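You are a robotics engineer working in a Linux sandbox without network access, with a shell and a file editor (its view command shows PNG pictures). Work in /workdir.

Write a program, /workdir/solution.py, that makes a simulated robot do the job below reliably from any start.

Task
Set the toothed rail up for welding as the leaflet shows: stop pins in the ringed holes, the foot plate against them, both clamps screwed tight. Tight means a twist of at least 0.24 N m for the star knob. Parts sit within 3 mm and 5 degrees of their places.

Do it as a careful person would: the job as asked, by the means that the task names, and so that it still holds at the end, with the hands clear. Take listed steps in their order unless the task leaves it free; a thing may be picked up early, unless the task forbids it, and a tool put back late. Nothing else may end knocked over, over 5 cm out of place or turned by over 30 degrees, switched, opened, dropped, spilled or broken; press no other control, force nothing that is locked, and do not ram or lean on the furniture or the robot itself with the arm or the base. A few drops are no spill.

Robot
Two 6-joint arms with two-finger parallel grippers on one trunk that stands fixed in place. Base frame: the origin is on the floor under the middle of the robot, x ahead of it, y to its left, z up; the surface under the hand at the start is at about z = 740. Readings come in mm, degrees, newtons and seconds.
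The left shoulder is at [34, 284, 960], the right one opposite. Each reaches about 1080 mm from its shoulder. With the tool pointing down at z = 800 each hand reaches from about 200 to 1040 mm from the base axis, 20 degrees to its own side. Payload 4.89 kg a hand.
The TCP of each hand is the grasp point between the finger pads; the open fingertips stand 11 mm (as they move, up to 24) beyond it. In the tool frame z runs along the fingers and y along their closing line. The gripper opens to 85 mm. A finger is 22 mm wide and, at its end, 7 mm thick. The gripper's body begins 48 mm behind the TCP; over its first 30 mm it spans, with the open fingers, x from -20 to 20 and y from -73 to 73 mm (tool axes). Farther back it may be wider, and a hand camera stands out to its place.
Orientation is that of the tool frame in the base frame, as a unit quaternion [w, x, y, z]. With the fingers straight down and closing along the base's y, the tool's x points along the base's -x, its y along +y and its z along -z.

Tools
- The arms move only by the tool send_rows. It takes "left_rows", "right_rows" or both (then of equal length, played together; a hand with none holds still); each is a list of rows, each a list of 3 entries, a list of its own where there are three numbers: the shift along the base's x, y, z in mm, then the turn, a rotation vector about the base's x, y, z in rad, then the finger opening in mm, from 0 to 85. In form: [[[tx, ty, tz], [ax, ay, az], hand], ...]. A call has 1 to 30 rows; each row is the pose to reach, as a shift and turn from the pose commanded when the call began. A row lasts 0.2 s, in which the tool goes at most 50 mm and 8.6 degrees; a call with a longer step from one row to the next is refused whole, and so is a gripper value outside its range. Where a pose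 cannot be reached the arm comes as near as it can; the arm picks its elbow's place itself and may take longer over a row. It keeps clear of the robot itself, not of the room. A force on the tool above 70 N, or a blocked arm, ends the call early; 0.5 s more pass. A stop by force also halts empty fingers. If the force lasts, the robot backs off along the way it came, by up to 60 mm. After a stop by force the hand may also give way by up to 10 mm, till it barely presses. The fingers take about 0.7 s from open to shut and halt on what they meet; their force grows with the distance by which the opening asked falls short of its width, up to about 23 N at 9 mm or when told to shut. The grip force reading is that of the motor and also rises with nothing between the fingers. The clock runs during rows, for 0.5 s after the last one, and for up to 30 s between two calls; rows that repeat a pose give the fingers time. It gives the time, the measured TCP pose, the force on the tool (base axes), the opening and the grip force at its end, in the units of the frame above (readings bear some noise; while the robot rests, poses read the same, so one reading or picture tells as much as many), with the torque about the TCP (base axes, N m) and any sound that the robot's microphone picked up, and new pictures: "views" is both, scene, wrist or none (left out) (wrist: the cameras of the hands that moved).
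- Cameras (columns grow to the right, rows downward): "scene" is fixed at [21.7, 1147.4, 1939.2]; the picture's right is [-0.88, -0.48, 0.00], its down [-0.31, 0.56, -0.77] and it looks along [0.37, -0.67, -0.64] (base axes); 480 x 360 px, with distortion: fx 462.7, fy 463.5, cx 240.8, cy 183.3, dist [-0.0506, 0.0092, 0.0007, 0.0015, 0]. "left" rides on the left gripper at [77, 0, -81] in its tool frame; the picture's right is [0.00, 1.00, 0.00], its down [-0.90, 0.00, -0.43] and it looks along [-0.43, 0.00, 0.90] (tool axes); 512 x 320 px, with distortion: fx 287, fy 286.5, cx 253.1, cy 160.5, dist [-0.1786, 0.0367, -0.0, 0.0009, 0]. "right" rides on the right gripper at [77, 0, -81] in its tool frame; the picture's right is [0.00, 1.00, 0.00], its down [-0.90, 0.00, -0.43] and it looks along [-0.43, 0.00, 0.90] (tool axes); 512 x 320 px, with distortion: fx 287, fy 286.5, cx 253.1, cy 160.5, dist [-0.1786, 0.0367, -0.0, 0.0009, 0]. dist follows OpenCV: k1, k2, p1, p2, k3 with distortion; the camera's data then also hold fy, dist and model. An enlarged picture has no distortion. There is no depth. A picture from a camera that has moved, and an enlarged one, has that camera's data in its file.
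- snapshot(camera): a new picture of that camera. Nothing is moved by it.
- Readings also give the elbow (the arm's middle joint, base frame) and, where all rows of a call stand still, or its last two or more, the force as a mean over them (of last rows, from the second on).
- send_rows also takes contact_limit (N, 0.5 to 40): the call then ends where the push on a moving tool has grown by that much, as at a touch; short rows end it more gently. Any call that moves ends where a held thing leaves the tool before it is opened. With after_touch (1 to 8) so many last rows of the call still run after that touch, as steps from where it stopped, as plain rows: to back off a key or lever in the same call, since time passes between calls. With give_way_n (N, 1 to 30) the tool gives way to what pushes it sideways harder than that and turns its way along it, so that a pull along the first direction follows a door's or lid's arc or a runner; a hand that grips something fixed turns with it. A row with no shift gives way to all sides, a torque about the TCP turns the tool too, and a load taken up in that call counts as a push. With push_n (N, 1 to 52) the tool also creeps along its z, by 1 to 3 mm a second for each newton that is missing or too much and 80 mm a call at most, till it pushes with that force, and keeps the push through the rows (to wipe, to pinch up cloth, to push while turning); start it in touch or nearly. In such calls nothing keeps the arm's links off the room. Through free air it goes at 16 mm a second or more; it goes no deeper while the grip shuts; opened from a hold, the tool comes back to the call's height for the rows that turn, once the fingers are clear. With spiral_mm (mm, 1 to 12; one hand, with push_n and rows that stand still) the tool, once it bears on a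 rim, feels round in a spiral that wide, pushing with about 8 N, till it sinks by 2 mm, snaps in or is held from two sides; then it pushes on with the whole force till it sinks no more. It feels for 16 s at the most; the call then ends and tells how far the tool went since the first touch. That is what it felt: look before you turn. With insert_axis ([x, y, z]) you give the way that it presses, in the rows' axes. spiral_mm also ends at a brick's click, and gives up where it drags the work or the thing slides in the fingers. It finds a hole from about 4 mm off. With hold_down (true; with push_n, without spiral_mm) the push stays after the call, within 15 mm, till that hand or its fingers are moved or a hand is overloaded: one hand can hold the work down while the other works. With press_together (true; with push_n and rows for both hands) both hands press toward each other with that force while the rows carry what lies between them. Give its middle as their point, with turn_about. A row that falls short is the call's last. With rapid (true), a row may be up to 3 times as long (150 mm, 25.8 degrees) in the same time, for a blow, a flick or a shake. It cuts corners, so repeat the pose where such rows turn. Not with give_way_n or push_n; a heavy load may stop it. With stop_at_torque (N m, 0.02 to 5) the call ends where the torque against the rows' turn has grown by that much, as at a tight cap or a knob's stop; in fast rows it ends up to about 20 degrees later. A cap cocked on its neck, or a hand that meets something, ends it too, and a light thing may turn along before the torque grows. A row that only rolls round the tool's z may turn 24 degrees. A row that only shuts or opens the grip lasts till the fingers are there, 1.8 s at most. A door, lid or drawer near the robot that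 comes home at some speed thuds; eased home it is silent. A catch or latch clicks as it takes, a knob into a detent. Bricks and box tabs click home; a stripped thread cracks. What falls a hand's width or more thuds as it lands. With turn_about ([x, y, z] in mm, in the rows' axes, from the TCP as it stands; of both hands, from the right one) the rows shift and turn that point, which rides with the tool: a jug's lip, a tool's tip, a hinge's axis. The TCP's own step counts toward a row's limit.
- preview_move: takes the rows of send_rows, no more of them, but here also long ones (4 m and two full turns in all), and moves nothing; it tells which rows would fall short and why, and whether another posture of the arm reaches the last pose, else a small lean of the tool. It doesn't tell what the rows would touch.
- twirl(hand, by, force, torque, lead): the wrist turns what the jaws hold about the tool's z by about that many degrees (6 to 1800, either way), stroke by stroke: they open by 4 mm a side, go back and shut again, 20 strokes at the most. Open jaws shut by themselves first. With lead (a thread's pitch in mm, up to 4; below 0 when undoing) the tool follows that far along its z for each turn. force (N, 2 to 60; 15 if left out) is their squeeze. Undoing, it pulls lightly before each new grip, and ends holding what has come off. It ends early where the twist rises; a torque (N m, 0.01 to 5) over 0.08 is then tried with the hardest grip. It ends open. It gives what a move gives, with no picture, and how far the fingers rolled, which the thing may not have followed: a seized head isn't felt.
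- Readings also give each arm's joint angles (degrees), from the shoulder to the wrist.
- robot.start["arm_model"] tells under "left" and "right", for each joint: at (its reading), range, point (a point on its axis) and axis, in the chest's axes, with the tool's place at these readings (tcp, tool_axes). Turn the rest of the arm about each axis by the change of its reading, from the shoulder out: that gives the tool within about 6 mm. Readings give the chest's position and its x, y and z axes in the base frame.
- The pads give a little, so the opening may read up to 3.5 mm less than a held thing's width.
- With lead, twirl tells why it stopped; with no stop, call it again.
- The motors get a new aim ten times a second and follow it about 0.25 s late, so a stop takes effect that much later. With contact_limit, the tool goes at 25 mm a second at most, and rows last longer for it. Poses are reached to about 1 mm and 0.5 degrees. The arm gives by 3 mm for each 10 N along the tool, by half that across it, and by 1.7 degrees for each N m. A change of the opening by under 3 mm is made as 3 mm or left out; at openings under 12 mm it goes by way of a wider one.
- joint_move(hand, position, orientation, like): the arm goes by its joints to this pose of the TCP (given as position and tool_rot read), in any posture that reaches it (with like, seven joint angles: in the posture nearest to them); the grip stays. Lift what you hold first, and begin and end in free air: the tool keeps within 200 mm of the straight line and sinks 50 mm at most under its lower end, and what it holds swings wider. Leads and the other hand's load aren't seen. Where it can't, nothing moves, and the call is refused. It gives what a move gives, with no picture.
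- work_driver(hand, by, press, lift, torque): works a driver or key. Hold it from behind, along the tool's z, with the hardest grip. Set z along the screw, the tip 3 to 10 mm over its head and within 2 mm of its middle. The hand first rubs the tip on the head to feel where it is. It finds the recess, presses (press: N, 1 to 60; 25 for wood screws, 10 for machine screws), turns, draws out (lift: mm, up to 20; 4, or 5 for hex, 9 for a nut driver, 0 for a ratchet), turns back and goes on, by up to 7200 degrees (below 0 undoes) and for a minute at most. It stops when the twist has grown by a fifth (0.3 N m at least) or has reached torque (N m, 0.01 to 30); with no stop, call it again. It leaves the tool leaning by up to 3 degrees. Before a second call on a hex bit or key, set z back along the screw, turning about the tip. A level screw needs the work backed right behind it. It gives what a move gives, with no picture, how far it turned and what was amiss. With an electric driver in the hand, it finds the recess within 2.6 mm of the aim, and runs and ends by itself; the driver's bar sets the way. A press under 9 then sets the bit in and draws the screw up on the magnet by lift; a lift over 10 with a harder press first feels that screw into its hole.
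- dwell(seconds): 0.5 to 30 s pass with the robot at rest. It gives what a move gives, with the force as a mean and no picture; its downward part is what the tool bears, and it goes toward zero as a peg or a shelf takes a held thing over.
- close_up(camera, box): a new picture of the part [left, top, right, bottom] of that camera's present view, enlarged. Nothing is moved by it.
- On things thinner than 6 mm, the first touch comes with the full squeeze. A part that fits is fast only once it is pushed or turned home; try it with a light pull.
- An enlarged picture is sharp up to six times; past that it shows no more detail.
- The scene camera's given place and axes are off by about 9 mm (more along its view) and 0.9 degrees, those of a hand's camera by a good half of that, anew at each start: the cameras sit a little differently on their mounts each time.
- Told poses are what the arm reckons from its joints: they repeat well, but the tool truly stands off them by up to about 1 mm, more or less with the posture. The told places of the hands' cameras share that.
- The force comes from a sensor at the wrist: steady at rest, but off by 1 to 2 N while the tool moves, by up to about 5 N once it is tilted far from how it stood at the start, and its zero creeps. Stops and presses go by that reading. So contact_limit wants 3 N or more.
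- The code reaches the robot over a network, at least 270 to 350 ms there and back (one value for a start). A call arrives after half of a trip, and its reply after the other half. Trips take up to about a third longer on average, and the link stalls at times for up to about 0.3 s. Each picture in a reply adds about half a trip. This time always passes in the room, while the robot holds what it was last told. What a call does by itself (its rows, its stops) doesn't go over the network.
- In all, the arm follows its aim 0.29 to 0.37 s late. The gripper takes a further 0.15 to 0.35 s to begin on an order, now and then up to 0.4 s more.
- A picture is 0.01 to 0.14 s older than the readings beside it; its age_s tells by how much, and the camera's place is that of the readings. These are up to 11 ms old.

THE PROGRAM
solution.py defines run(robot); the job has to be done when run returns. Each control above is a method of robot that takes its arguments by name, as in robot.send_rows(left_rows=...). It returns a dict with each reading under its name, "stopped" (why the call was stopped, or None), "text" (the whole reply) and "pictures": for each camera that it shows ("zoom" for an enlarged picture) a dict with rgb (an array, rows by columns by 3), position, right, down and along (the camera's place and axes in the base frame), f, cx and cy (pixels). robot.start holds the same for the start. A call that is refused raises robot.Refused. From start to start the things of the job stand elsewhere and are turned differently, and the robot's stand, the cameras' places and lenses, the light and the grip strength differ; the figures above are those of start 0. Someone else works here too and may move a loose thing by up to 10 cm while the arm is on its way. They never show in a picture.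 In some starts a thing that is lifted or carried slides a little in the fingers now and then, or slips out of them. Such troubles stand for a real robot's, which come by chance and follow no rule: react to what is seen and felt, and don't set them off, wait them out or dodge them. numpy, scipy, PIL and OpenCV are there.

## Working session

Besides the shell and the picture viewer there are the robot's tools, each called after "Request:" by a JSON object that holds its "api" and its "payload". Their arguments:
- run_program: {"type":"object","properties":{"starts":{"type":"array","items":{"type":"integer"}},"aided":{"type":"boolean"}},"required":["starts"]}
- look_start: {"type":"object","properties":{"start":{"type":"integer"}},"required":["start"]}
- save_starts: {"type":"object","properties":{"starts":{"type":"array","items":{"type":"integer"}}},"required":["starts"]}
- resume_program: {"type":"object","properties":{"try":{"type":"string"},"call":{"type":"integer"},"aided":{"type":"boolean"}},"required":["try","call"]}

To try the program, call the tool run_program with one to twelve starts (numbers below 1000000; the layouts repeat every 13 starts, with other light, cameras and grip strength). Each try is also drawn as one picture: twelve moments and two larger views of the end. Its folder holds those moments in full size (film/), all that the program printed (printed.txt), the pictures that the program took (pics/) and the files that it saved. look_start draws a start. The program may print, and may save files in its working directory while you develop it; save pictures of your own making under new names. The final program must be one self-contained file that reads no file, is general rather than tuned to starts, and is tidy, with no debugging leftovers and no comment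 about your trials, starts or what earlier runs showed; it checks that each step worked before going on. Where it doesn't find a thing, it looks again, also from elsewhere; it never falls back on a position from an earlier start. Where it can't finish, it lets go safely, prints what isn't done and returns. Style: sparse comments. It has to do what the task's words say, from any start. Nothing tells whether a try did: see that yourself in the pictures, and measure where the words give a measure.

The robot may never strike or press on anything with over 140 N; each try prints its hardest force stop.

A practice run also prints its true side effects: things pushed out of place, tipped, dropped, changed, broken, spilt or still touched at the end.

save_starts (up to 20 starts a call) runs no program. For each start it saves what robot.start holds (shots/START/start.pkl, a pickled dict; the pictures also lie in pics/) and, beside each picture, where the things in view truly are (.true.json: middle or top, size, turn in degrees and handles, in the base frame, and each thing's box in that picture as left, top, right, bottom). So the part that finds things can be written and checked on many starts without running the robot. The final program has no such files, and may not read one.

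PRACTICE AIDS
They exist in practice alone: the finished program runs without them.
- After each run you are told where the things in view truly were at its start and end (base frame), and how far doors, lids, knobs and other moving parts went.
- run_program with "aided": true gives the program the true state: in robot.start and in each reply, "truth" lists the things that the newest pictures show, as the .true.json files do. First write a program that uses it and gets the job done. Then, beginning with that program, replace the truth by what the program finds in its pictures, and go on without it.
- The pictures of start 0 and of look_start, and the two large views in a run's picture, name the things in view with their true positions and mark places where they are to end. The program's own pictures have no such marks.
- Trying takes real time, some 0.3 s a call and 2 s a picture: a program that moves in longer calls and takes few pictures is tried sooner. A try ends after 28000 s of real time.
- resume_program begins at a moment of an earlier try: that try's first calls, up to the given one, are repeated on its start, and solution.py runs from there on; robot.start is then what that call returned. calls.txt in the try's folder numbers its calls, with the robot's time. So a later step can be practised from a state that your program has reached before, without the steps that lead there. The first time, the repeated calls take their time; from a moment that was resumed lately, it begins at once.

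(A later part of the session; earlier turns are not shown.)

Request:
{"api": "run_program", "payload": {"starts": [13,14,15,16,17,18,19,20,21,22,23,24], "aided": true}}

```text
start 13: the program ran to its end; ended at 152 s after 91 calls; force stops 0; side effects: none; picture: runs/009_start13/film.png
truly, at the start (base frame, mm): stop pin middle [904.0, -169.0, 752.0], turned -58.0 degrees; stop pin middle [877.0, -308.0, 752.0], turned -109.0 degrees; stop pin middle [988.0, -354.0, 759.0], turned -92.0 degrees; slotted foot plate middle [631.0, 235.0, 756.0], turned -84.0 degrees; toothed plate middle [778.0, 235.0, 776.0], turned -95.0 degrees; notched rib middle [721.0, 320.0, 767.0], turned -95.0 degrees; notched rib middle [714.0, 239.0, 767.0], turned -95.0 degrees; round-topped end plate middle [707.0, 157.0, 781.0], turned -95.0 degrees; strap clamp middle [590.0, -102.0, 747.0], turned -83.0 degrees; strap clamp middle [686.0, -359.0, 750.0], turned -92.0 degrees; star knob middle [579.0, -204.0, 752.0], turned 53.0 degrees; star knob middle [654.0, -305.0, 752.0], turned -37.0 degrees; plate rest middle [631.0, 238.0, 746.0], turned -84.0 degrees; plate holder middle [746.0, 236.0, 751.0], turned -95.0 degrees; batten middle [708.0, -330.0, 744.0], turned -92.0 degrees; pin block middle [814.0, -266.0, 751.0], turned -111.0 degrees
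truly, at the end (base frame, mm): stop pin middle [904.0, -169.0, 752.0], turned -58.0 degrees; stop pin middle [877.0, -308.0, 752.0], turned -109.0 degrees; stop pin middle [988.0, -354.0, 759.0], turned -92.0 degrees; slotted foot plate middle [631.0, 235.0, 756.0], turned -84.0 degrees; toothed plate middle [778.0, 235.0, 776.0], turned -95.0 degrees; notched rib middle [721.0, 320.0, 767.0], turned -95.0 degrees; notched rib middle [714.0, 239.0, 767.0], turned -95.0 degrees; round-topped end plate middle [707.0, 157.0, 781.0], turned -95.0 degrees; strap clamp middle [590.0, -102.0, 747.0], turned -83.0 degrees; strap clamp middle [686.0, -359.0, 750.0], turned -92.0 degrees; star knob middle [579.0, -204.0, 752.0], turned 53.0 degrees; star knob middle [654.0, -305.0, 752.0], turned -37.0 degrees; batten middle [708.0, -330.0, 744.0], turned -92.0 degrees; plate rest middle [631.0, 238.0, 746.0], turned -84.0 degrees
calibration [-3.06 -2.71 -2.71  0.68 -0.89 -0.37  9.57 -8.38  0.63  0.05 -0.05  0.29  0.14] 0.10726483452733973 18
touch 776.6314780135556 776.6347932841577 [-0.5 -0.2  0.9]
calibration [-3.04 -2.74 -2.7   0.67 -0.89 -0.39 -0.01  0.01  0.    0.02 -0.01  0.01  0.14] 0.10499949987051399 18
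[742.86 -31.41 776.63   0.01  -0.1  -90.06]
calibration [ 2.94 -3.26 11.34 -0.22 -0.57  0.05  7.86 -7.04  1.78  0.01 -0.08  0.62  0.47] 0.1255513535262398 18
touch 776.8811499422347 777.779259370331 [ 0.2 -0.4  0.5]
calibration [ 2.97 -3.23 12.07 -0.15 -0.58  0.11 -0.03 -0.03  0.09  0.    0.01 -0.07  0.46] 0.1353582210771248 18
[744.17 -29.68 776.97  -0.05  -0.07 -89.81]

start 14: the program ran to its end; ended at 148 s after 91 calls; force stops 0; side effects: none; picture: runs/009_start14/film.png
truly, at the start (base frame, mm): stop pin middle [761.0, -159.0, 759.0], turned 12.0 degrees; stop pin middle [795.0, -245.0, 759.0], turned 11.0 degrees; stop pin middle [505.0, -311.0, 759.0], turned -101.0 degrees; slotted foot plate middle [483.0, 370.0, 756.0], turned -101.0 degrees; toothed plate middle [680.0, 350.0, 776.0], turned -68.0 degrees; notched rib middle [590.0, 401.0, 767.0], turned -68.0 degrees; notched rib middle [621.0, 325.0, 767.0], turned -68.0 degrees; round-topped end plate middle [652.0, 249.0, 781.0], turned -68.0 degrees; strap clamp middle [615.0, -188.0, 750.0], turned -96.0 degrees; strap clamp middle [509.0, -192.0, 747.0], turned -179.0 degrees; star knob middle [420.0, -232.0, 752.0], turned 131.0 degrees; star knob middle [600.0, -343.0, 752.0], turned 130.0 degrees; plate holder middle [651.0, 337.0, 751.0], turned -68.0 degrees; plate rest middle [483.0, 372.0, 746.0], turned -101.0 degrees; batten middle [632.0, -220.0, 744.0], turned -96.0 degrees; pin block middle [688.0, -270.0, 751.0], turned -90.0 degrees
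truly, at the end (base frame, mm): stop pin middle [761.0, -159.0, 759.0], turned 12.0 degrees; stop pin middle [795.0, -245.0, 759.0], turned 11.0 degrees; stop pin middle [505.0, -311.0, 759.0], turned -101.0 degrees; slotted foot plate middle [483.0, 370.0, 756.0], turned -101.0 degrees; toothed plate middle [680.0, 350.0, 776.0], turned -68.0 degrees; notched rib middle [590.0, 401.0, 767.0], turned -68.0 degrees; notched rib middle [621.0, 325.0, 767.0], turned -68.0 degrees; round-topped end plate middle [652.0, 249.0, 781.0], turned -68.0 degrees; strap clamp middle [615.0, -188.0, 750.0], turned -96.0 degrees; strap clamp middle [509.0, -192.0, 747.0], turned -179.0 degrees; star knob middle [420.0, -232.0, 752.0], turned 131.0 degrees; star knob middle [600.0, -343.0, 752.0], turned 130.0 degrees; plate rest middle [483.0, 372.0, 746.0], turned -101.0 degrees; plate holder middle [651.0, 337.0, 751.0], turned -68.0 degrees; pin block middle [688.0, -270.0, 751.0], turned -90.0 degrees; batten middle [632.0, -220.0, 744.0], turned -96.0 degrees
calibration [ 0.46 -1.07  6.22  0.27 -0.56  0.25  4.38 -0.25 -0.27 -0.05  0.11 -0.27  0.33] 0.1358059515323886 18
touch 775.6813430398142 775.7347224640528 [-0.1  0.   1.6]
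calibration [ 0.45 -1.04  6.26  0.28 -0.56  0.3   0.02 -0.03  0.   -0.03  0.03 -0.05  0.33] 0.1322906661577773 18
[593.64  20.67 775.68   0.05   0.17 -89.95]
SHORT ["left hand out of reach, approached as far as the arm can: row 6 (row 6: the arm would meet the robot's body; short by 24.0 mm and 6.0 degrees)"]
calibration [-0.58  7.05 -3.19  0.14  0.13  0.2   3.83 -0.87  0.77 -0.05 -0.   -0.03  0.62] 0.16197272601342044 18
touch 776.1187148714245 776.7722156660183 [0.  0.6 1.2]
calibration [-0.55  7.14 -2.63  0.2   0.11  0.27 -0.01 -0.04  0.04 -0.03  0.02 -0.08  0.61] 0.16857436030092732 18
[593.01  21.25 776.16  -0.05   0.09 -89.74]
SHORT ["right hand out of reach, approached as far as the arm can: row 6 (row 6: the arm would meet the robot's body; short by 7.0 mm and 3.0 degrees)"]

start 15: the program ran to its end; ended at 151 s after 91 calls; force stops 0; side effects: none; picture: runs/009_start15/film.png
truly, at the start (base frame, mm): stop pin middle [735.0, -172.0, 759.0], turned 45.0 degrees; stop pin middle [895.0, -279.0, 759.0], turned -129.0 degrees; stop pin middle [663.0, -385.0, 759.0], turned -77.0 degrees; slotted foot plate middle [540.0, 311.0, 756.0], turned -101.0 degrees; toothed plate middle [740.0, 377.0, 776.0], turned -84.0 degrees; notched rib middle [667.0, 450.0, 767.0], turned -84.0 degrees; notched rib middle [676.0, 368.0, 767.0], turned -84.0 degrees; round-topped end plate middle [685.0, 287.0, 781.0], turned -84.0 degrees; strap clamp middle [590.0, -164.0, 747.0], turned 17.0 degrees; strap clamp middle [557.0, -260.0, 747.0], turned 109.0 degrees; star knob middle [953.0, -332.0, 752.0], turned 153.0 degrees; star knob middle [588.0, -394.0, 752.0], turned 1.0 degrees; plate rest middle [540.0, 313.0, 746.0], turned -101.0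 degrees; batten middle [690.0, -235.0, 744.0], turned -90.0 degrees; plate holder middle [708.0, 372.0, 751.0], turned -84.0 degrees; pin block middle [788.0, -270.0, 751.0], turned -90.0 degrees
truly, at the end (base frame, mm): stop pin middle [735.0, -172.0, 759.0], turned 45.0 degrees; stop pin middle [895.0, -279.0, 759.0], turned -129.0 degrees; stop pin middle [663.0, -385.0, 759.0], turned -77.0 degrees; slotted foot plate middle [540.0, 311.0, 756.0], turned -101.0 degrees; toothed plate middle [740.0, 377.0, 776.0], turned -84.0 degrees; notched rib middle [667.0, 450.0, 767.0], turned -84.0 degrees; notched rib middle [676.0, 368.0, 767.0], turned -84.0 degrees; round-topped end plate middle [685.0, 287.0, 781.0], turned -84.0 degrees; strap clamp middle [590.0, -164.0, 747.0], turned 17.0 degrees; strap clamp middle [557.0, -260.0, 747.0], turned 109.0 degrees; star knob middle [953.0, -332.0, 752.0], turned 153.0 degrees; star knob middle [588.0, -394.0, 752.0], turned 1.0 degrees; plate rest middle [540.0, 313.0, 746.0], turned -101.0 degrees; plate holder middle [708.0, 372.0, 751.0], turned -84.0 degrees; batten middle [690.0, -235.0, 744.0], turned -90.0 degrees
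calibration [-3.45  0.27 11.1   0.27  0.06  0.41  4.57 -0.97  0.22 -0.02 -0.06 -0.43  0.23] 0.13279747134803294 18
touch 776.0841237492272 776.2213318910439 [-0.8 -0.1  1.8]
calibration [-3.43  0.28 11.21  0.28  0.06  0.41 -0.01  0.01  0.02 -0.01 -0.01 -0.    0.23] 0.13393861180536631 18
[693.79  20.8  776.1   -0.07  -0.04 -90.04]
calibration [ 0.55 -0.24 -5.29  0.12  0.54  0.06  5.37 -2.65  2.12  0.05 -0.04 -0.48  0.13] 0.11393779814435784 18
touch 777.1308447706806 778.1169596471107 [-0.4  0.7  1.1]
calibration [ 0.55 -0.22 -4.46  0.19  0.54  0.14 -0.02 -0.05  0.09  0.02  0.02 -0.08  0.12] 0.13884915758687366 18
[692.07  20.   777.22   0.03  -0.07 -90.17]

start 16: the program ran to its end; ended at 152 s after 91 calls; force stops 0; side effects: none; picture: runs/009_start16/film.png
truly, at the start (base frame, mm): stop pin middle [672.0, -362.0, 759.0], turned 145.0 degrees; stop pin middle [851.0, -374.0, 759.0], turned -15.0 degrees; stop pin middle [710.0, -573.0, 759.0], turned 59.0 degrees; slotted foot plate middle [486.0, 188.0, 756.0], turned -77.0 degrees; toothed plate middle [707.0, 265.0, 776.0], turned -101.0 degrees; notched rib middle [660.0, 356.0, 767.0], turned -101.0 degrees; notched rib middle [644.0, 276.0, 767.0], turned -101.0 degrees; round-topped end plate middle [629.0, 195.0, 781.0], turned -101.0 degrees; strap clamp middle [572.0, -282.0, 750.0], turned -106.0 degrees; strap clamp middle [556.0, -340.0, 750.0], turned -106.0 degrees; star knob middle [499.0, -404.0, 752.0], turned -21.0 degrees; star knob middle [497.0, -206.0, 752.0], turned 160.0 degrees; batten middle [584.0, -317.0, 744.0], turned -106.0 degrees; pin block middle [738.0, -370.0, 751.0], turned -90.0 degrees; plate rest middle [486.0, 190.0, 746.0], turned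 -77.0 degrees; plate holder middle [675.0, 270.0, 751.0], turned -101.0 degrees
truly, at the end (base frame, mm): stop pin middle [672.0, -362.0, 759.0], turned 145.0 degrees; stop pin middle [851.0, -374.0, 759.0], turned -15.0 degrees; stop pin middle [710.0, -573.0, 759.0], turned 59.0 degrees; slotted foot plate middle [486.0, 188.0, 756.0], turned -77.0 degrees; toothed plate middle [707.0, 265.0, 776.0], turned -101.0 degrees; notched rib middle [660.0, 356.0, 767.0], turned -101.0 degrees; notched rib middle [644.0, 276.0, 767.0], turned -101.0 degrees; round-topped end plate middle [629.0, 195.0, 781.0], turned -101.0 degrees; strap clamp middle [572.0, -282.0, 750.0], turned -106.0 degrees; strap clamp middle [556.0, -340.0, 750.0], turned -106.0 degrees; star knob middle [499.0, -404.0, 752.0], turned -21.0 degrees; star knob middle [497.0, -206.0, 752.0], turned 160.0 degrees; batten middle [584.0, -317.0, 744.0], turned -106.0 degrees; plate rest middle [486.0, 190.0, 746.0], turned -77.0 degrees; plate holder middle [675.0, 270.0, 751.0], turned -101.0 degrees; pin block middle [738.0, -370.0, 751.0], turned -90.0 degrees
calibration [ 2.32 -4.83  9.72 -0.08 -0.47 -0.07 -0.17 -2.5   0.96  0.   -0.08 -0.03  0.22] 0.1106844459033522 18
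touch 776.5821462168868 776.9567078079504 [ 0.3 -0.2  0.9]
calibration [ 2.35 -4.81 10.04 -0.05 -0.48 -0.07 -0.01  0.    0.04 -0.   -0.01 -0.01  0.22] 0.11365113469044974 18
[644.28 -78.26 776.62  -0.07  -0.07 -89.68]
calibration [-0.82  0.61 -4.2  -0.2  -0.07  0.26  1.8  -4.33  0.7   0.04 -0.08 -0.17  0.49] 0.1361900534377226 18
touch 776.3349893660327 776.6969764649559 [-0.2  0.3  2.2]
calibration [-0.79  0.6  -3.89 -0.18 -0.07  0.24 -0.02  0.01  0.04  0.02 -0.02  0.01  0.49] 0.13357100621451082 18
[642.48 -80.24 776.37  -0.03  -0.12 -89.81]
SHORT ["right hand out of reach, approached as far as the arm can: row 6 (row 6: the arm would meet the robot's body; short by 8.0 mm and 3.0 degrees)"]

start 17: the program ran to its end; ended at 147 s after 91 calls; force stops 0; side effects: none; picture: runs/009_start17/film.png
truly, at the start (base frame, mm): stop pin middle [745.0, -187.0, 759.0], turned 61.0 degrees; stop pin middle [737.0, -252.0, 759.0], turned 137.0 degrees; stop pin middle [585.0, -458.0, 759.0], turned 86.0 degrees; slotted foot plate middle [464.0, 259.0, 756.0], turned -93.0 degrees; toothed plate middle [662.0, 204.0, 776.0], turned -115.0 degrees; notched rib middle [638.0, 304.0, 767.0], turned -115.0 degrees; notched rib middle [604.0, 229.0, 767.0], turned -115.0 degrees; round-topped end plate middle [569.0, 155.0, 781.0], turned -115.0 degrees; strap clamp middle [586.0, -262.0, 747.0], turned -121.0 degrees; strap clamp middle [571.0, -398.0, 750.0], turned -92.0 degrees; star knob middle [499.0, -294.0, 752.0], turned 92.0 degrees; star knob middle [756.0, -403.0, 752.0], turned -8.0 degrees; plate holder middle [633.0, 216.0, 751.0], turned -115.0 degrees; pin block middle [688.0, -370.0, 751.0], turned -90.0 degrees; batten middle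 [593.0, -369.0, 744.0], turned -92.0 degrees; plate rest middle [465.0, 261.0, 746.0], turned -93.0 degrees
truly, at the end (base frame, mm): stop pin middle [745.0, -187.0, 759.0], turned 61.0 degrees; stop pin middle [737.0, -252.0, 759.0], turned 137.0 degrees; stop pin middle [585.0, -458.0, 759.0], turned 86.0 degrees; slotted foot plate middle [464.0, 259.0, 756.0], turned -93.0 degrees; toothed plate middle [662.0, 204.0, 776.0], turned -115.0 degrees; notched rib middle [638.0, 304.0, 767.0], turned -115.0 degrees; notched rib middle [604.0, 229.0, 767.0], turned -115.0 degrees; round-topped end plate middle [569.0, 155.0, 781.0], turned -115.0 degrees; strap clamp middle [586.0, -262.0, 747.0], turned -121.0 degrees; strap clamp middle [571.0, -398.0, 750.0], turned -92.0 degrees; star knob middle [499.0, -294.0, 752.0], turned 92.0 degrees; star knob middle [756.0, -403.0, 752.0], turned -8.0 degrees; batten middle [593.0, -369.0, 744.0], turned -92.0 degrees; plate rest middle [465.0, 261.0, 746.0], turned -93.0 degrees; pin block middle [688.0, -370.0, 751.0], turned -90.0 degrees; plate holder middle [633.0, 216.0, 751.0], turned -115.0 degrees
calibration [ 0.87  2.8  -2.46 -0.53 -0.37 -0.01  2.11  5.69  1.83  0.02  0.05 -0.15  0.33] 0.11828115439856879 18
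touch 776.3821645703515 777.8264560066515 [0.3 0.1 1.3]
calibration [ 0.85  2.87 -1.16 -0.41 -0.37  0.11 -0.01 -0.08  0.09  0.02  0.04 -0.12  0.32] 0.13895971736831383 18
[594.15 -78.83 776.47   0.1    0.05 -90.31]
SHORT ["left hand out of reach, approached as far as the arm can: row 7 (row 7: the arm would meet the robot's body; short by 14.0 mm and 3.0 degrees)"]
calibration [ 1.98  3.36 -2.44  0.57  0.57  0.11  3.22  3.54  0.7  -0.01  0.    0.18  0.07] 0.08900599189515623 18
touch 776.9637806958989 776.6969618059683 [-0.8 -0.3  0.7]
calibration [ 1.98  3.34 -2.67  0.55  0.57  0.09  0.    0.01 -0.03  0.   -0.01  0.02  0.07] 0.09076436496542986 18
[592.09 -79.95 776.94  -0.01   0.   -89.84]

start 18: the program ran to its end; ended at 149 s after 92 calls; force stops 0; side effects: none; picture: runs/009_start18/film.png
truly, at the start (base frame, mm): stop pin middle [890.0, -62.0, 759.0], turned 108.0 degrees; stop pin middle [996.0, -117.0, 759.0], turned -94.0 degrees; stop pin middle [682.0, -307.0, 759.0], turned 62.0 degrees; slotted foot plate middle [617.0, 324.0, 756.0], turned -98.0 degrees; toothed plate middle [840.0, 350.0, 776.0], turned -62.0 degrees; notched rib middle [747.0, 392.0, 767.0], turned -62.0 degrees; notched rib middle [784.0, 319.0, 767.0], turned -62.0 degrees; round-topped end plate middle [822.0, 246.0, 781.0], turned -62.0 degrees; strap clamp middle [734.0, -112.0, 750.0], turned -103.0 degrees; strap clamp middle [721.0, -170.0, 750.0], turned -103.0 degrees; star knob middle [870.0, -363.0, 752.0], turned 49.0 degrees; star knob middle [671.0, -221.0, 752.0], turned 93.0 degrees; batten middle [748.0, -146.0, 744.0], turned -103.0 degrees; pin block middle [838.0, -220.0, 751.0], turned -90.0 degrees; plate rest middle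 [617.0, 326.0, 746.0], turned -98.0 degrees
truly, at the end (base frame, mm): stop pin middle [890.0, -62.0, 759.0], turned 108.0 degrees; stop pin middle [996.0, -117.0, 759.0], turned -94.0 degrees; stop pin middle [682.0, -307.0, 759.0], turned 62.0 degrees; slotted foot plate middle [617.0, 324.0, 756.0], turned -98.0 degrees; toothed plate middle [840.0, 350.0, 776.0], turned -62.0 degrees; notched rib middle [747.0, 392.0, 767.0], turned -62.0 degrees; notched rib middle [784.0, 319.0, 767.0], turned -62.0 degrees; round-topped end plate middle [822.0, 246.0, 781.0], turned -62.0 degrees; strap clamp middle [734.0, -112.0, 750.0], turned -103.0 degrees; strap clamp middle [721.0, -170.0, 750.0], turned -103.0 degrees; star knob middle [870.0, -363.0, 752.0], turned 49.0 degrees; star knob middle [671.0, -221.0, 752.0], turned 93.0 degrees; plate rest middle [617.0, 326.0, 746.0], turned -98.0 degrees
calibration [ 1.65 -4.43  9.9   0.1   0.06  0.22  1.33 -6.32  1.01 -0.   -0.05 -0.29  0.23] 0.11613275706953508 18
touch 776.2396910494017 777.0053861282413 [-0.1 -0.1  0.9]
calibration [ 1.68 -4.38 10.54  0.16  0.04  0.28 -0.02 -0.03  0.08 -0.    0.01 -0.07  0.23] 0.12083800678684464 18
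[744.    70.63 776.32  -0.04  -0.03 -89.83]
SHORT ['right hand out of reach, approached as far as the arm can: row 13 (row 13: joint 3 at its end (1 is at the shoulder); short by 5.0 mm and 8.0 degrees)']
calibration [ 0.02 -1.36  4.67 -0.16 -0.23 -0.18  2.1  -8.22  0.49 -0.06 -0.07 -0.35  0.27] 0.11480365825053598 18
touch 776.6672053864788 776.4860574397609 [-0.8 -1.1  1.5]
calibration [ 0.   -1.33  4.52 -0.16 -0.22 -0.22  0.    0.04 -0.02 -0.02 -0.02  0.05  0.27] 0.1151433500721973 18
[742.19  69.82 776.65  -0.14  -0.01 -89.77]

start 19: the program ran to its end; ended at 143 s after 91 calls; force stops 0; side effects: none; picture: runs/009_start19/film.png
truly, at the start (base frame, mm): stop pin middle [668.0, -197.0, 759.0], turned 102.0 degrees; stop pin middle [742.0, -231.0, 759.0], turned -15.0 degrees; stop pin middle [754.0, -359.0, 759.0], turned 75.0 degrees; slotted foot plate middle [504.0, 185.0, 756.0], turned -126.0 degrees; toothed plate middle [695.0, 247.0, 776.0], turned -89.0 degrees; notched rib middle [630.0, 327.0, 767.0], turned -89.0 degrees; notched rib middle [631.0, 245.0, 767.0], turned -89.0 degrees; round-topped end plate middle [631.0, 163.0, 781.0], turned -89.0 degrees; strap clamp middle [425.0, -288.0, 747.0], turned 30.0 degrees; strap clamp middle [574.0, -332.0, 750.0], turned -56.0 degrees; star knob middle [548.0, -405.0, 752.0], turned 140.0 degrees; star knob middle [618.0, -429.0, 752.0], turned -158.0 degrees; pin block middle [688.0, -320.0, 751.0], turned -90.0 degrees; batten middle [574.0, -295.0, 744.0], turned -56.0 degrees; plate holder middle [663.0, 245.0, 751.0], turned -89.0 degrees; plate rest middle [506.0, 187.0, 746.0], turned -126.0 degrees
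truly, at the end (base frame, mm): stop pin middle [668.0, -197.0, 759.0], turned 102.0 degrees; stop pin middle [742.0, -231.0, 759.0], turned -15.0 degrees; stop pin middle [754.0, -359.0, 759.0], turned 75.0 degrees; slotted foot plate middle [504.0, 185.0, 756.0], turned -126.0 degrees; toothed plate middle [695.0, 247.0, 776.0], turned -89.0 degrees; notched rib middle [630.0, 327.0, 767.0], turned -89.0 degrees; notched rib middle [631.0, 245.0, 767.0], turned -89.0 degrees; round-topped end plate middle [631.0, 163.0, 781.0], turned -89.0 degrees; strap clamp middle [425.0, -288.0, 747.0], turned 30.0 degrees; strap clamp middle [574.0, -332.0, 750.0], turned -56.0 degrees; star knob middle [548.0, -405.0, 752.0], turned 140.0 degrees; star knob middle [618.0, -429.0, 752.0], turned -158.0 degrees; batten middle [574.0, -295.0, 744.0], turned -56.0 degrees; pin block middle [688.0, -320.0, 751.0], turned -90.0 degrees; plate rest middle [506.0, 187.0, 746.0], turned -126.0 degrees; plate holder middle [663.0, 245.0, 751.0], turned -89.0 degrees
calibration [-3.71 -0.61 -4.14 -0.13 -0.5  -0.07  6.77 -0.24 -0.01 -0.04 -0.04 -0.02  0.35] 0.12693310343053107 18
touch 776.6700656779805 775.9869560796062 [ 0.2 -0.1  0.8]
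calibration [-3.73 -0.6  -4.71 -0.17 -0.48 -0.17  0.    0.08 -0.06 -0.01 -0.03  0.1   0.35] 0.13133748990632554 18
[594.2  -29.3  776.61  -0.09  -0.02 -89.83]
calibration [-1.53  3.95 11.09  0.49 -0.33 -0.01  7.38 -2.21  1.14 -0.03 -0.03  0.11  0.2 ] 0.11015013378279132 18
touch 776.589832734476 777.1421572974662 [-0.3 -0.1  0.6]
calibration [-1.53  4.   11.55  0.54 -0.34  0.05 -0.01 -0.03  0.06 -0.02  0.01 -0.06  0.2 ] 0.11911855956029466 18
[592.12 -29.9  776.65  -0.05   0.02 -89.87]
SHORT ["right hand out of reach, approached as far as the arm can: row 6 (row 6: the arm would meet the robot's body; short by 5.0 mm and 2.0 degrees)"]

start 20: the program ran to its end; ended at 149 s after 91 calls; force stops 0; side effects: none; picture: runs/009_start20/film.png
truly, at the start (base frame, mm): stop pin middle [619.0, -308.0, 759.0], turned -153.0 degrees; stop pin middle [609.0, -469.0, 759.0], turned -54.0 degrees; stop pin middle [578.0, -535.0, 759.0], turned -41.0 degrees; slotted foot plate middle [510.0, 206.0, 756.0], turned -83.0 degrees; toothed plate middle [679.0, 176.0, 776.0], turned -94.0 degrees; notched rib middle [620.0, 261.0, 767.0], turned -94.0 degrees; notched rib middle [615.0, 179.0, 767.0], turned -94.0 degrees; round-topped end plate middle [610.0, 97.0, 781.0], turned -94.0 degrees; strap clamp middle [440.0, -218.0, 747.0], turned -175.0 degrees; strap clamp middle [554.0, -404.0, 750.0], turned -82.0 degrees; star knob middle [823.0, -366.0, 752.0], turned -143.0 degrees; star knob middle [447.0, -28.0, 752.0], turned 30.0 degrees; batten middle [571.0, -372.0, 744.0], turned -82.0 degrees; pin block middle [688.0, -370.0, 751.0], turned -90.0 degrees; plate rest middle [509.0, 208.0, 746.0], turned -83.0 degrees; plate holder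 middle [647.0, 177.0, 751.0], turned -94.0 degrees
truly, at the end (base frame, mm): stop pin middle [619.0, -308.0, 759.0], turned -153.0 degrees; stop pin middle [609.0, -469.0, 759.0], turned -54.0 degrees; stop pin middle [578.0, -535.0, 759.0], turned -41.0 degrees; slotted foot plate middle [510.0, 206.0, 756.0], turned -83.0 degrees; toothed plate middle [679.0, 176.0, 776.0], turned -94.0 degrees; notched rib middle [620.0, 261.0, 767.0], turned -94.0 degrees; notched rib middle [615.0, 179.0, 767.0], turned -94.0 degrees; round-topped end plate middle [610.0, 97.0, 781.0], turned -94.0 degrees; strap clamp middle [440.0, -218.0, 747.0], turned -175.0 degrees; strap clamp middle [554.0, -404.0, 750.0], turned -82.0 degrees; star knob middle [823.0, -366.0, 752.0], turned -143.0 degrees; star knob middle [447.0, -28.0, 752.0], turned 30.0 degrees; batten middle [571.0, -372.0, 744.0], turned -82.0 degrees; pin block middle [688.0, -370.0, 751.0], turned -90.0 degrees; plate rest middle [509.0, 208.0, 746.0], turned -83.0 degrees; plate holder middle [647.0, 177.0, 751.0], turned -94.0 degrees
calibration [-4.94  0.23  4.12 -0.17 -0.12  0.09  4.76  2.55  0.01 -0.   -0.   -0.14  0.39] 0.11641424233075459 18
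touch 775.8937167067087 776.013667097913 [-0.1 -0.5  1.3]
calibration [-4.94  0.23  4.22 -0.16 -0.12  0.1  -0.   -0.    0.01 -0.    0.   -0.01  0.39] 0.1165470230270346 18
[593.3  -81.01 775.91  -0.01   0.   -89.81]
calibration [  4.52   2.42 -10.5    0.2   -0.37   0.02   2.92   2.82   0.63  -0.01  -0.01  -0.21   0.23] 0.09674536526630631 18
touch 776.6972959444932 776.6272990565441 [ 0.1 -0.9  0.1]
calibration [  4.53   2.41 -10.56   0.19  -0.37   0.01  -0.     0.01  -0.01  -0.    -0.01   0.01   0.23] 0.09666626152701346 18
[593.57 -79.17 776.69  -0.03  -0.   -89.87]

start 21: the program ran to its end; ended at 153 s after 91 calls; force stops 0; side effects: none; picture: runs/009_start21/film.png
truly, at the start (base frame, mm): stop pin middle [837.0, -164.0, 759.0], turned 116.0 degrees; stop pin middle [905.0, -302.0, 759.0], turned -72.0 degrees; stop pin middle [960.0, -374.0, 759.0], turned 72.0 degrees; slotted foot plate middle [631.0, 294.0, 756.0], turned -90.0 degrees; toothed plate middle [818.0, 345.0, 776.0], turned -82.0 degrees; notched rib middle [743.0, 415.0, 767.0], turned -82.0 degrees; notched rib middle [755.0, 334.0, 767.0], turned -82.0 degrees; round-topped end plate middle [767.0, 253.0, 781.0], turned -82.0 degrees; strap clamp middle [615.0, -226.0, 750.0], turned -69.0 degrees; strap clamp middle [637.0, -282.0, 750.0], turned -69.0 degrees; star knob middle [819.0, -99.0, 752.0], turned 25.0 degrees; star knob middle [662.0, -427.0, 752.0], turned 174.0 degrees; plate rest middle [631.0, 297.0, 746.0], turned -90.0 degrees; batten middle [646.0, -247.0, 744.0], turned -69.0 degrees; plate holder middle [787.0, 338.0, 751.0], turned -82.0 degrees; pin block middle [788.0, -270.0, 751.0], turned -90.0 degrees
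truly, at the end (base frame, mm): stop pin middle [905.0, -302.0, 759.0], turned -72.0 degrees; stop pin middle [960.0, -374.0, 759.0], turned 72.0 degrees; slotted foot plate middle [631.0, 294.0, 756.0], turned -90.0 degrees; toothed plate middle [818.0, 345.0, 776.0], turned -82.0 degrees; notched rib middle [743.0, 415.0, 767.0], turned -82.0 degrees; notched rib middle [755.0, 334.0, 767.0], turned -82.0 degrees; round-topped end plate middle [767.0, 253.0, 781.0], turned -82.0 degrees; strap clamp middle [615.0, -226.0, 750.0], turned -69.0 degrees; strap clamp middle [637.0, -282.0, 750.0], turned -69.0 degrees; star knob middle [819.0, -99.0, 752.0], turned 25.0 degrees; star knob middle [662.0, -427.0, 752.0], turned 174.0 degrees; plate rest middle [631.0, 297.0, 746.0], turned -90.0 degrees; batten middle [646.0, -247.0, 744.0], turned -69.0 degrees; plate holder middle [787.0, 338.0, 751.0], turned -82.0 degrees
calibration [ 2.97  0.66 -4.19  0.19 -0.48 -0.23 -0.02 -1.4   1.02  0.01  0.03  0.14  0.19] 0.12348861815031148 18
touch 777.0229025775959 777.0165507110609 [-0.1 -0.2  0.9]
calibration [ 2.96  0.67 -4.2   0.19 -0.48 -0.22  0.01 -0.01 -0.    0.    0.01 -0.01  0.19] 0.1233897096872422 18
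[692.11  19.61 777.02   0.04   0.02 -89.97]
calibration [-2.5   6.23  3.3   0.35 -0.21 -0.34 -0.47  0.63  0.48 -0.01  0.    0.31  0.33] 0.10897768159207935 18
touch 776.7118148635442 776.4838717189433 [0.1 0.  1. ]
calibration [-2.48  6.23  3.1   0.34 -0.21 -0.35  0.    0.   -0.02  0.   -0.01  0.01  0.33] 0.10834093409152418 18
[694.16  20.06 776.69  -0.01   0.   -89.79]

start 22: the program ran to its end; ended at 146 s after 91 calls; force stops 0; side effects: none; picture: runs/009_start22/film.png
truly, at the start (base frame, mm): stop pin middle [643.0, -267.0, 752.0], turned -90.0 degrees; stop pin middle [793.0, -326.0, 759.0], turned -149.0 degrees; stop pin middle [847.0, -399.0, 759.0], turned -111.0 degrees; slotted foot plate middle [571.0, 201.0, 756.0], turned -76.0 degrees; toothed plate middle [753.0, 270.0, 776.0], turned -70.0 degrees; notched rib middle [665.0, 324.0, 767.0], turned -70.0 degrees; notched rib middle [693.0, 247.0, 767.0], turned -70.0 degrees; round-topped end plate middle [721.0, 170.0, 781.0], turned -70.0 degrees; strap clamp middle [551.0, -260.0, 747.0], turned -30.0 degrees; strap clamp middle [575.0, -405.0, 747.0], turned 72.0 degrees; star knob middle [562.0, -565.0, 752.0], turned 137.0 degrees; star knob middle [477.0, -378.0, 752.0], turned -9.0 degrees; plate rest middle [571.0, 204.0, 746.0], turned -76.0 degrees; plate holder middle [723.0, 258.0, 751.0], turned -70.0 degrees; batten middle [640.0, -335.0, 744.0], turned -90.0 degrees; pin block middle [712.0, -341.0, 751.0], turned -91.0 degrees
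truly, at the end (base frame, mm): stop pin middle [643.0, -267.0, 752.0], turned -90.0 degrees; stop pin middle [793.0, -326.0, 759.0], turned -149.0 degrees; stop pin middle [847.0, -399.0, 759.0], turned -111.0 degrees; slotted foot plate middle [571.0, 201.0, 756.0], turned -76.0 degrees; toothed plate middle [753.0, 270.0, 776.0], turned -70.0 degrees; notched rib middle [665.0, 324.0, 767.0], turned -70.0 degrees; notched rib middle [693.0, 247.0, 767.0], turned -70.0 degrees; round-topped end plate middle [721.0, 170.0, 781.0], turned -70.0 degrees; strap clamp middle [551.0, -260.0, 747.0], turned -30.0 degrees; strap clamp middle [575.0, -405.0, 747.0], turned 72.0 degrees; star knob middle [562.0, -565.0, 752.0], turned 137.0 degrees; star knob middle [477.0, -378.0, 752.0], turned -9.0 degrees; batten middle [640.0, -335.0, 744.0], turned -90.0 degrees; pin block middle [712.0, -341.0, 751.0], turned -91.0 degrees; plate rest middle [571.0, 204.0, 746.0], turned -76.0 degrees; plate holder middle [723.0, 258.0, 751.0], turned -70.0 degrees
calibration [-1.91  2.04 -0.18 -0.31  0.32 -0.62  0.11  4.45  0.54 -0.03 -0.01  0.63  0.48] 0.13343520252099533 18
touch 776.7469313127444 776.543904043835 [-0.3 -0.1  0.9]
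calibration [-1.92  2.05 -0.35 -0.32  0.32 -0.64  0.    0.02 -0.02 -0.01 -0.01  0.02  0.48] 0.13318367760789446 18
[643.84 -79.54 776.73  -0.05   0.02 -89.59]
calibration [ 0.78 -3.29  8.53 -0.16 -0.07  0.14 -0.5   2.65  1.58 -0.01  0.02  0.34  0.16] 0.08375246310316146 18
touch 776.8436302680949 777.5833428226222 [ 0.7 -0.2  1.6]
calibration [ 0.81 -3.23  9.16 -0.1  -0.09  0.21 -0.   -0.04  0.07 -0.01  0.02 -0.08  0.16] 0.09139127189342314 18
[641.99 -78.92 776.91   0.02   0.05 -89.98]
SHORT ["right hand out of reach, approached as far as the arm can: row 6 (row 6: the arm would meet the robot's body; short by 15.0 mm and 5.0 degrees)"]

start 23: the program ran to its end; ended at 151 s after 91 calls; force stops 0; side effects: none; picture: runs/009_start23/film.png
truly, at the start (base frame, mm): stop pin middle [606.0, -247.0, 759.0], turned 8.0 degrees; stop pin middle [802.0, -372.0, 752.0], turned -112.0 degrees; stop pin middle [584.0, -569.0, 759.0], turned 51.0 degrees; slotted foot plate middle [517.0, 244.0, 756.0], turned -99.0 degrees; toothed plate middle [727.0, 184.0, 776.0], turned -100.0 degrees; notched rib middle [678.0, 274.0, 767.0], turned -100.0 degrees; notched rib middle [664.0, 194.0, 767.0], turned -100.0 degrees; round-topped end plate middle [650.0, 113.0, 781.0], turned -100.0 degrees; strap clamp middle [493.0, -316.0, 747.0], turned -26.0 degrees; strap clamp middle [552.0, -357.0, 747.0], turned 0.0 degrees; star knob middle [493.0, -403.0, 752.0], turned 149.0 degrees; star knob middle [485.0, -476.0, 752.0], turned 69.0 degrees; batten middle [590.0, -335.0, 744.0], turned -90.0 degrees; plate rest middle [518.0, 246.0, 746.0], turned -99.0 degrees; pin block middle [729.0, -345.0, 751.0], turned -108.0 degrees; plate holder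 middle [696.0, 188.0, 751.0], turned -100.0 degrees
truly, at the end (base frame, mm): stop pin middle [606.0, -247.0, 759.0], turned 8.0 degrees; stop pin middle [802.0, -372.0, 752.0], turned -112.0 degrees; stop pin middle [584.0, -569.0, 759.0], turned 51.0 degrees; slotted foot plate middle [517.0, 244.0, 756.0], turned -99.0 degrees; toothed plate middle [727.0, 184.0, 776.0], turned -100.0 degrees; notched rib middle [678.0, 274.0, 767.0], turned -100.0 degrees; notched rib middle [664.0, 194.0, 767.0], turned -100.0 degrees; round-topped end plate middle [650.0, 113.0, 781.0], turned -100.0 degrees; strap clamp middle [493.0, -316.0, 747.0], turned -26.0 degrees; strap clamp middle [552.0, -357.0, 747.0], turned 0.0 degrees; star knob middle [493.0, -403.0, 752.0], turned 149.0 degrees; star knob middle [485.0, -476.0, 752.0], turned 69.0 degrees; batten middle [590.0, -335.0, 744.0], turned -90.0 degrees; plate rest middle [518.0, 246.0, 746.0], turned -99.0 degrees; pin block middle [729.0, -345.0, 751.0], turned -108.0 degrees
calibration [ 3.94 -3.54 -2.65 -0.25  0.11 -0.22 -4.57 -2.15  0.76  0.03 -0.03  0.26  0.18] 0.09864973106526562 18
touch 776.5376775803727 776.7605398302518 [0.2 0.1 1.1]
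calibration [ 3.95 -3.56 -2.46 -0.23  0.11 -0.22 -0.01 -0.    0.02  0.01 -0.   -0.    0.17] 0.09797649103551917 18
[593.22 -81.07 776.56   0.01  -0.07 -89.92]
calibration [ 1.05  1.72  1.78  0.17  0.46 -0.28 -5.46 -1.44  1.42  0.01 -0.07  0.22  0.05] 0.08821743856794154 18
touch 776.9121252873678 777.4221281235359 [ 0.4 -0.1  1.6]
calibration [ 1.06  1.71  2.21  0.2   0.46 -0.27 -0.02  0.    0.06  0.01 -0.   -0.01  0.05] 0.09140410538749408 18
[593.94 -80.17 776.97  -0.04  -0.07 -89.97]
SHORT ["right hand out of reach, approached as far as the arm can: row 7 (row 7: the arm would meet the robot's body; short by 18.0 mm and 6.0 degrees)"]
SHORT ["right hand out of reach, approached as far as the arm can: row 7 (row 7: the arm would meet the robot's body; short by 13.0 mm and 4.0 degrees)"]
SHORT ["right hand out of reach, approached as far as the arm can: row 7 (row 7: the arm would meet the robot's body; short by 13.0 mm and 4.0 degrees)"]

start 24: the program ran to its end; ended at 152 s after 91 calls; force stops 0; side effects: none; picture: runs/009_start24/film.png
truly, at the start (base frame, mm): stop pin middle [772.0, -136.0, 759.0], turned -27.0 degrees; stop pin middle [598.0, -372.0, 759.0], turned 48.0 degrees; stop pin middle [718.0, -503.0, 759.0], turned -31.0 degrees; slotted foot plate middle [506.0, 185.0, 756.0], turned -88.0 degrees; toothed plate middle [746.0, 296.0, 776.0], turned -91.0 degrees; notched rib middle [683.0, 378.0, 767.0], turned -91.0 degrees; notched rib middle [682.0, 296.0, 767.0], turned -91.0 degrees; round-topped end plate middle [680.0, 214.0, 781.0], turned -91.0 degrees; strap clamp middle [576.0, -235.0, 747.0], turned -104.0 degrees; strap clamp middle [518.0, -364.0, 747.0], turned 70.0 degrees; star knob middle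 [828.0, -377.0, 752.0], turned -65.0 degrees; star knob middle [680.0, -428.0, 752.0], turned 101.0 degrees; batten middle [640.0, -285.0, 744.0], turned -90.0 degrees; plate rest middle [506.0, 187.0, 746.0], turned -88.0 degrees; pin block middle [738.0, -320.0, 751.0], turned -90.0 degrees; plate holder middle [714.0, 296.0, 751.0], turned -91.0 degrees
truly, at the end (base frame, mm): stop pin middle [772.0, -136.0, 759.0], turned -27.0 degrees; stop pin middle [598.0, -372.0, 759.0], turned 48.0 degrees; stop pin middle [718.0, -503.0, 759.0], turned -31.0 degrees; slotted foot plate middle [506.0, 185.0, 756.0], turned -88.0 degrees; toothed plate middle [746.0, 296.0, 776.0], turned -91.0 degrees; notched rib middle [683.0, 378.0, 767.0], turned -91.0 degrees; notched rib middle [682.0, 296.0, 767.0], turned -91.0 degrees; round-topped end plate middle [680.0, 214.0, 781.0], turned -91.0 degrees; strap clamp middle [576.0, -235.0, 747.0], turned -104.0 degrees; strap clamp middle [518.0, -364.0, 747.0], turned 70.0 degrees; star knob middle [828.0, -377.0, 752.0], turned -65.0 degrees; star knob middle [680.0, -428.0, 752.0], turned 101.0 degrees; batten middle [640.0, -285.0, 744.0], turned -90.0 degrees; plate rest middle [506.0, 187.0, 746.0], turned -88.0 degrees; plate holder middle [714.0, 296.0, 751.0], turned -91.0 degrees; pin block middle [738.0, -320.0, 751.0], turned -90.0 degrees
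calibration [-3.2  -1.72  2.07  0.04 -0.34 -0.24  5.72 -1.65  1.04  0.   -0.02  0.14  0.1 ] 0.10465680265299497 18
touch 776.5802433118041 777.038639643771 [0.2 0.3 0.9]
calibration [-3.2  -1.7   2.46  0.08 -0.34 -0.21 -0.01 -0.02  0.05 -0.    0.01 -0.03  0.1 ] 0.10508033167992836 18
[643.76 -28.93 776.63  -0.01  -0.01 -89.8 ]
calibration [-4.1  -2.77  1.28  0.47  0.49  0.54  7.36 -3.08  0.87  0.01 -0.04  0.05  0.07] 0.0925519398576701 18
touch 776.6204850951308 776.8672461641871 [-0.1  1.2  0.8]
calibration [-4.09 -2.77  1.49  0.49  0.49  0.55 -0.01 -0.01  0.03  0.01 -0.   -0.01  0.07] 0.09246011448076417 18
[642.35 -30.57 776.65  -0.02  -0.05 -89.87]
```

```bash
ls /workdir/runs
```

```text
002_start8
003_start8
004_start8
005_start8
006_start0
007_start0
007_start5
008_start1
009_start13
009_start14
009_start15
009_start16
009_start17
009_start18
009_start19
009_start20
009_start21
009_start22
009_start23
009_start24
```

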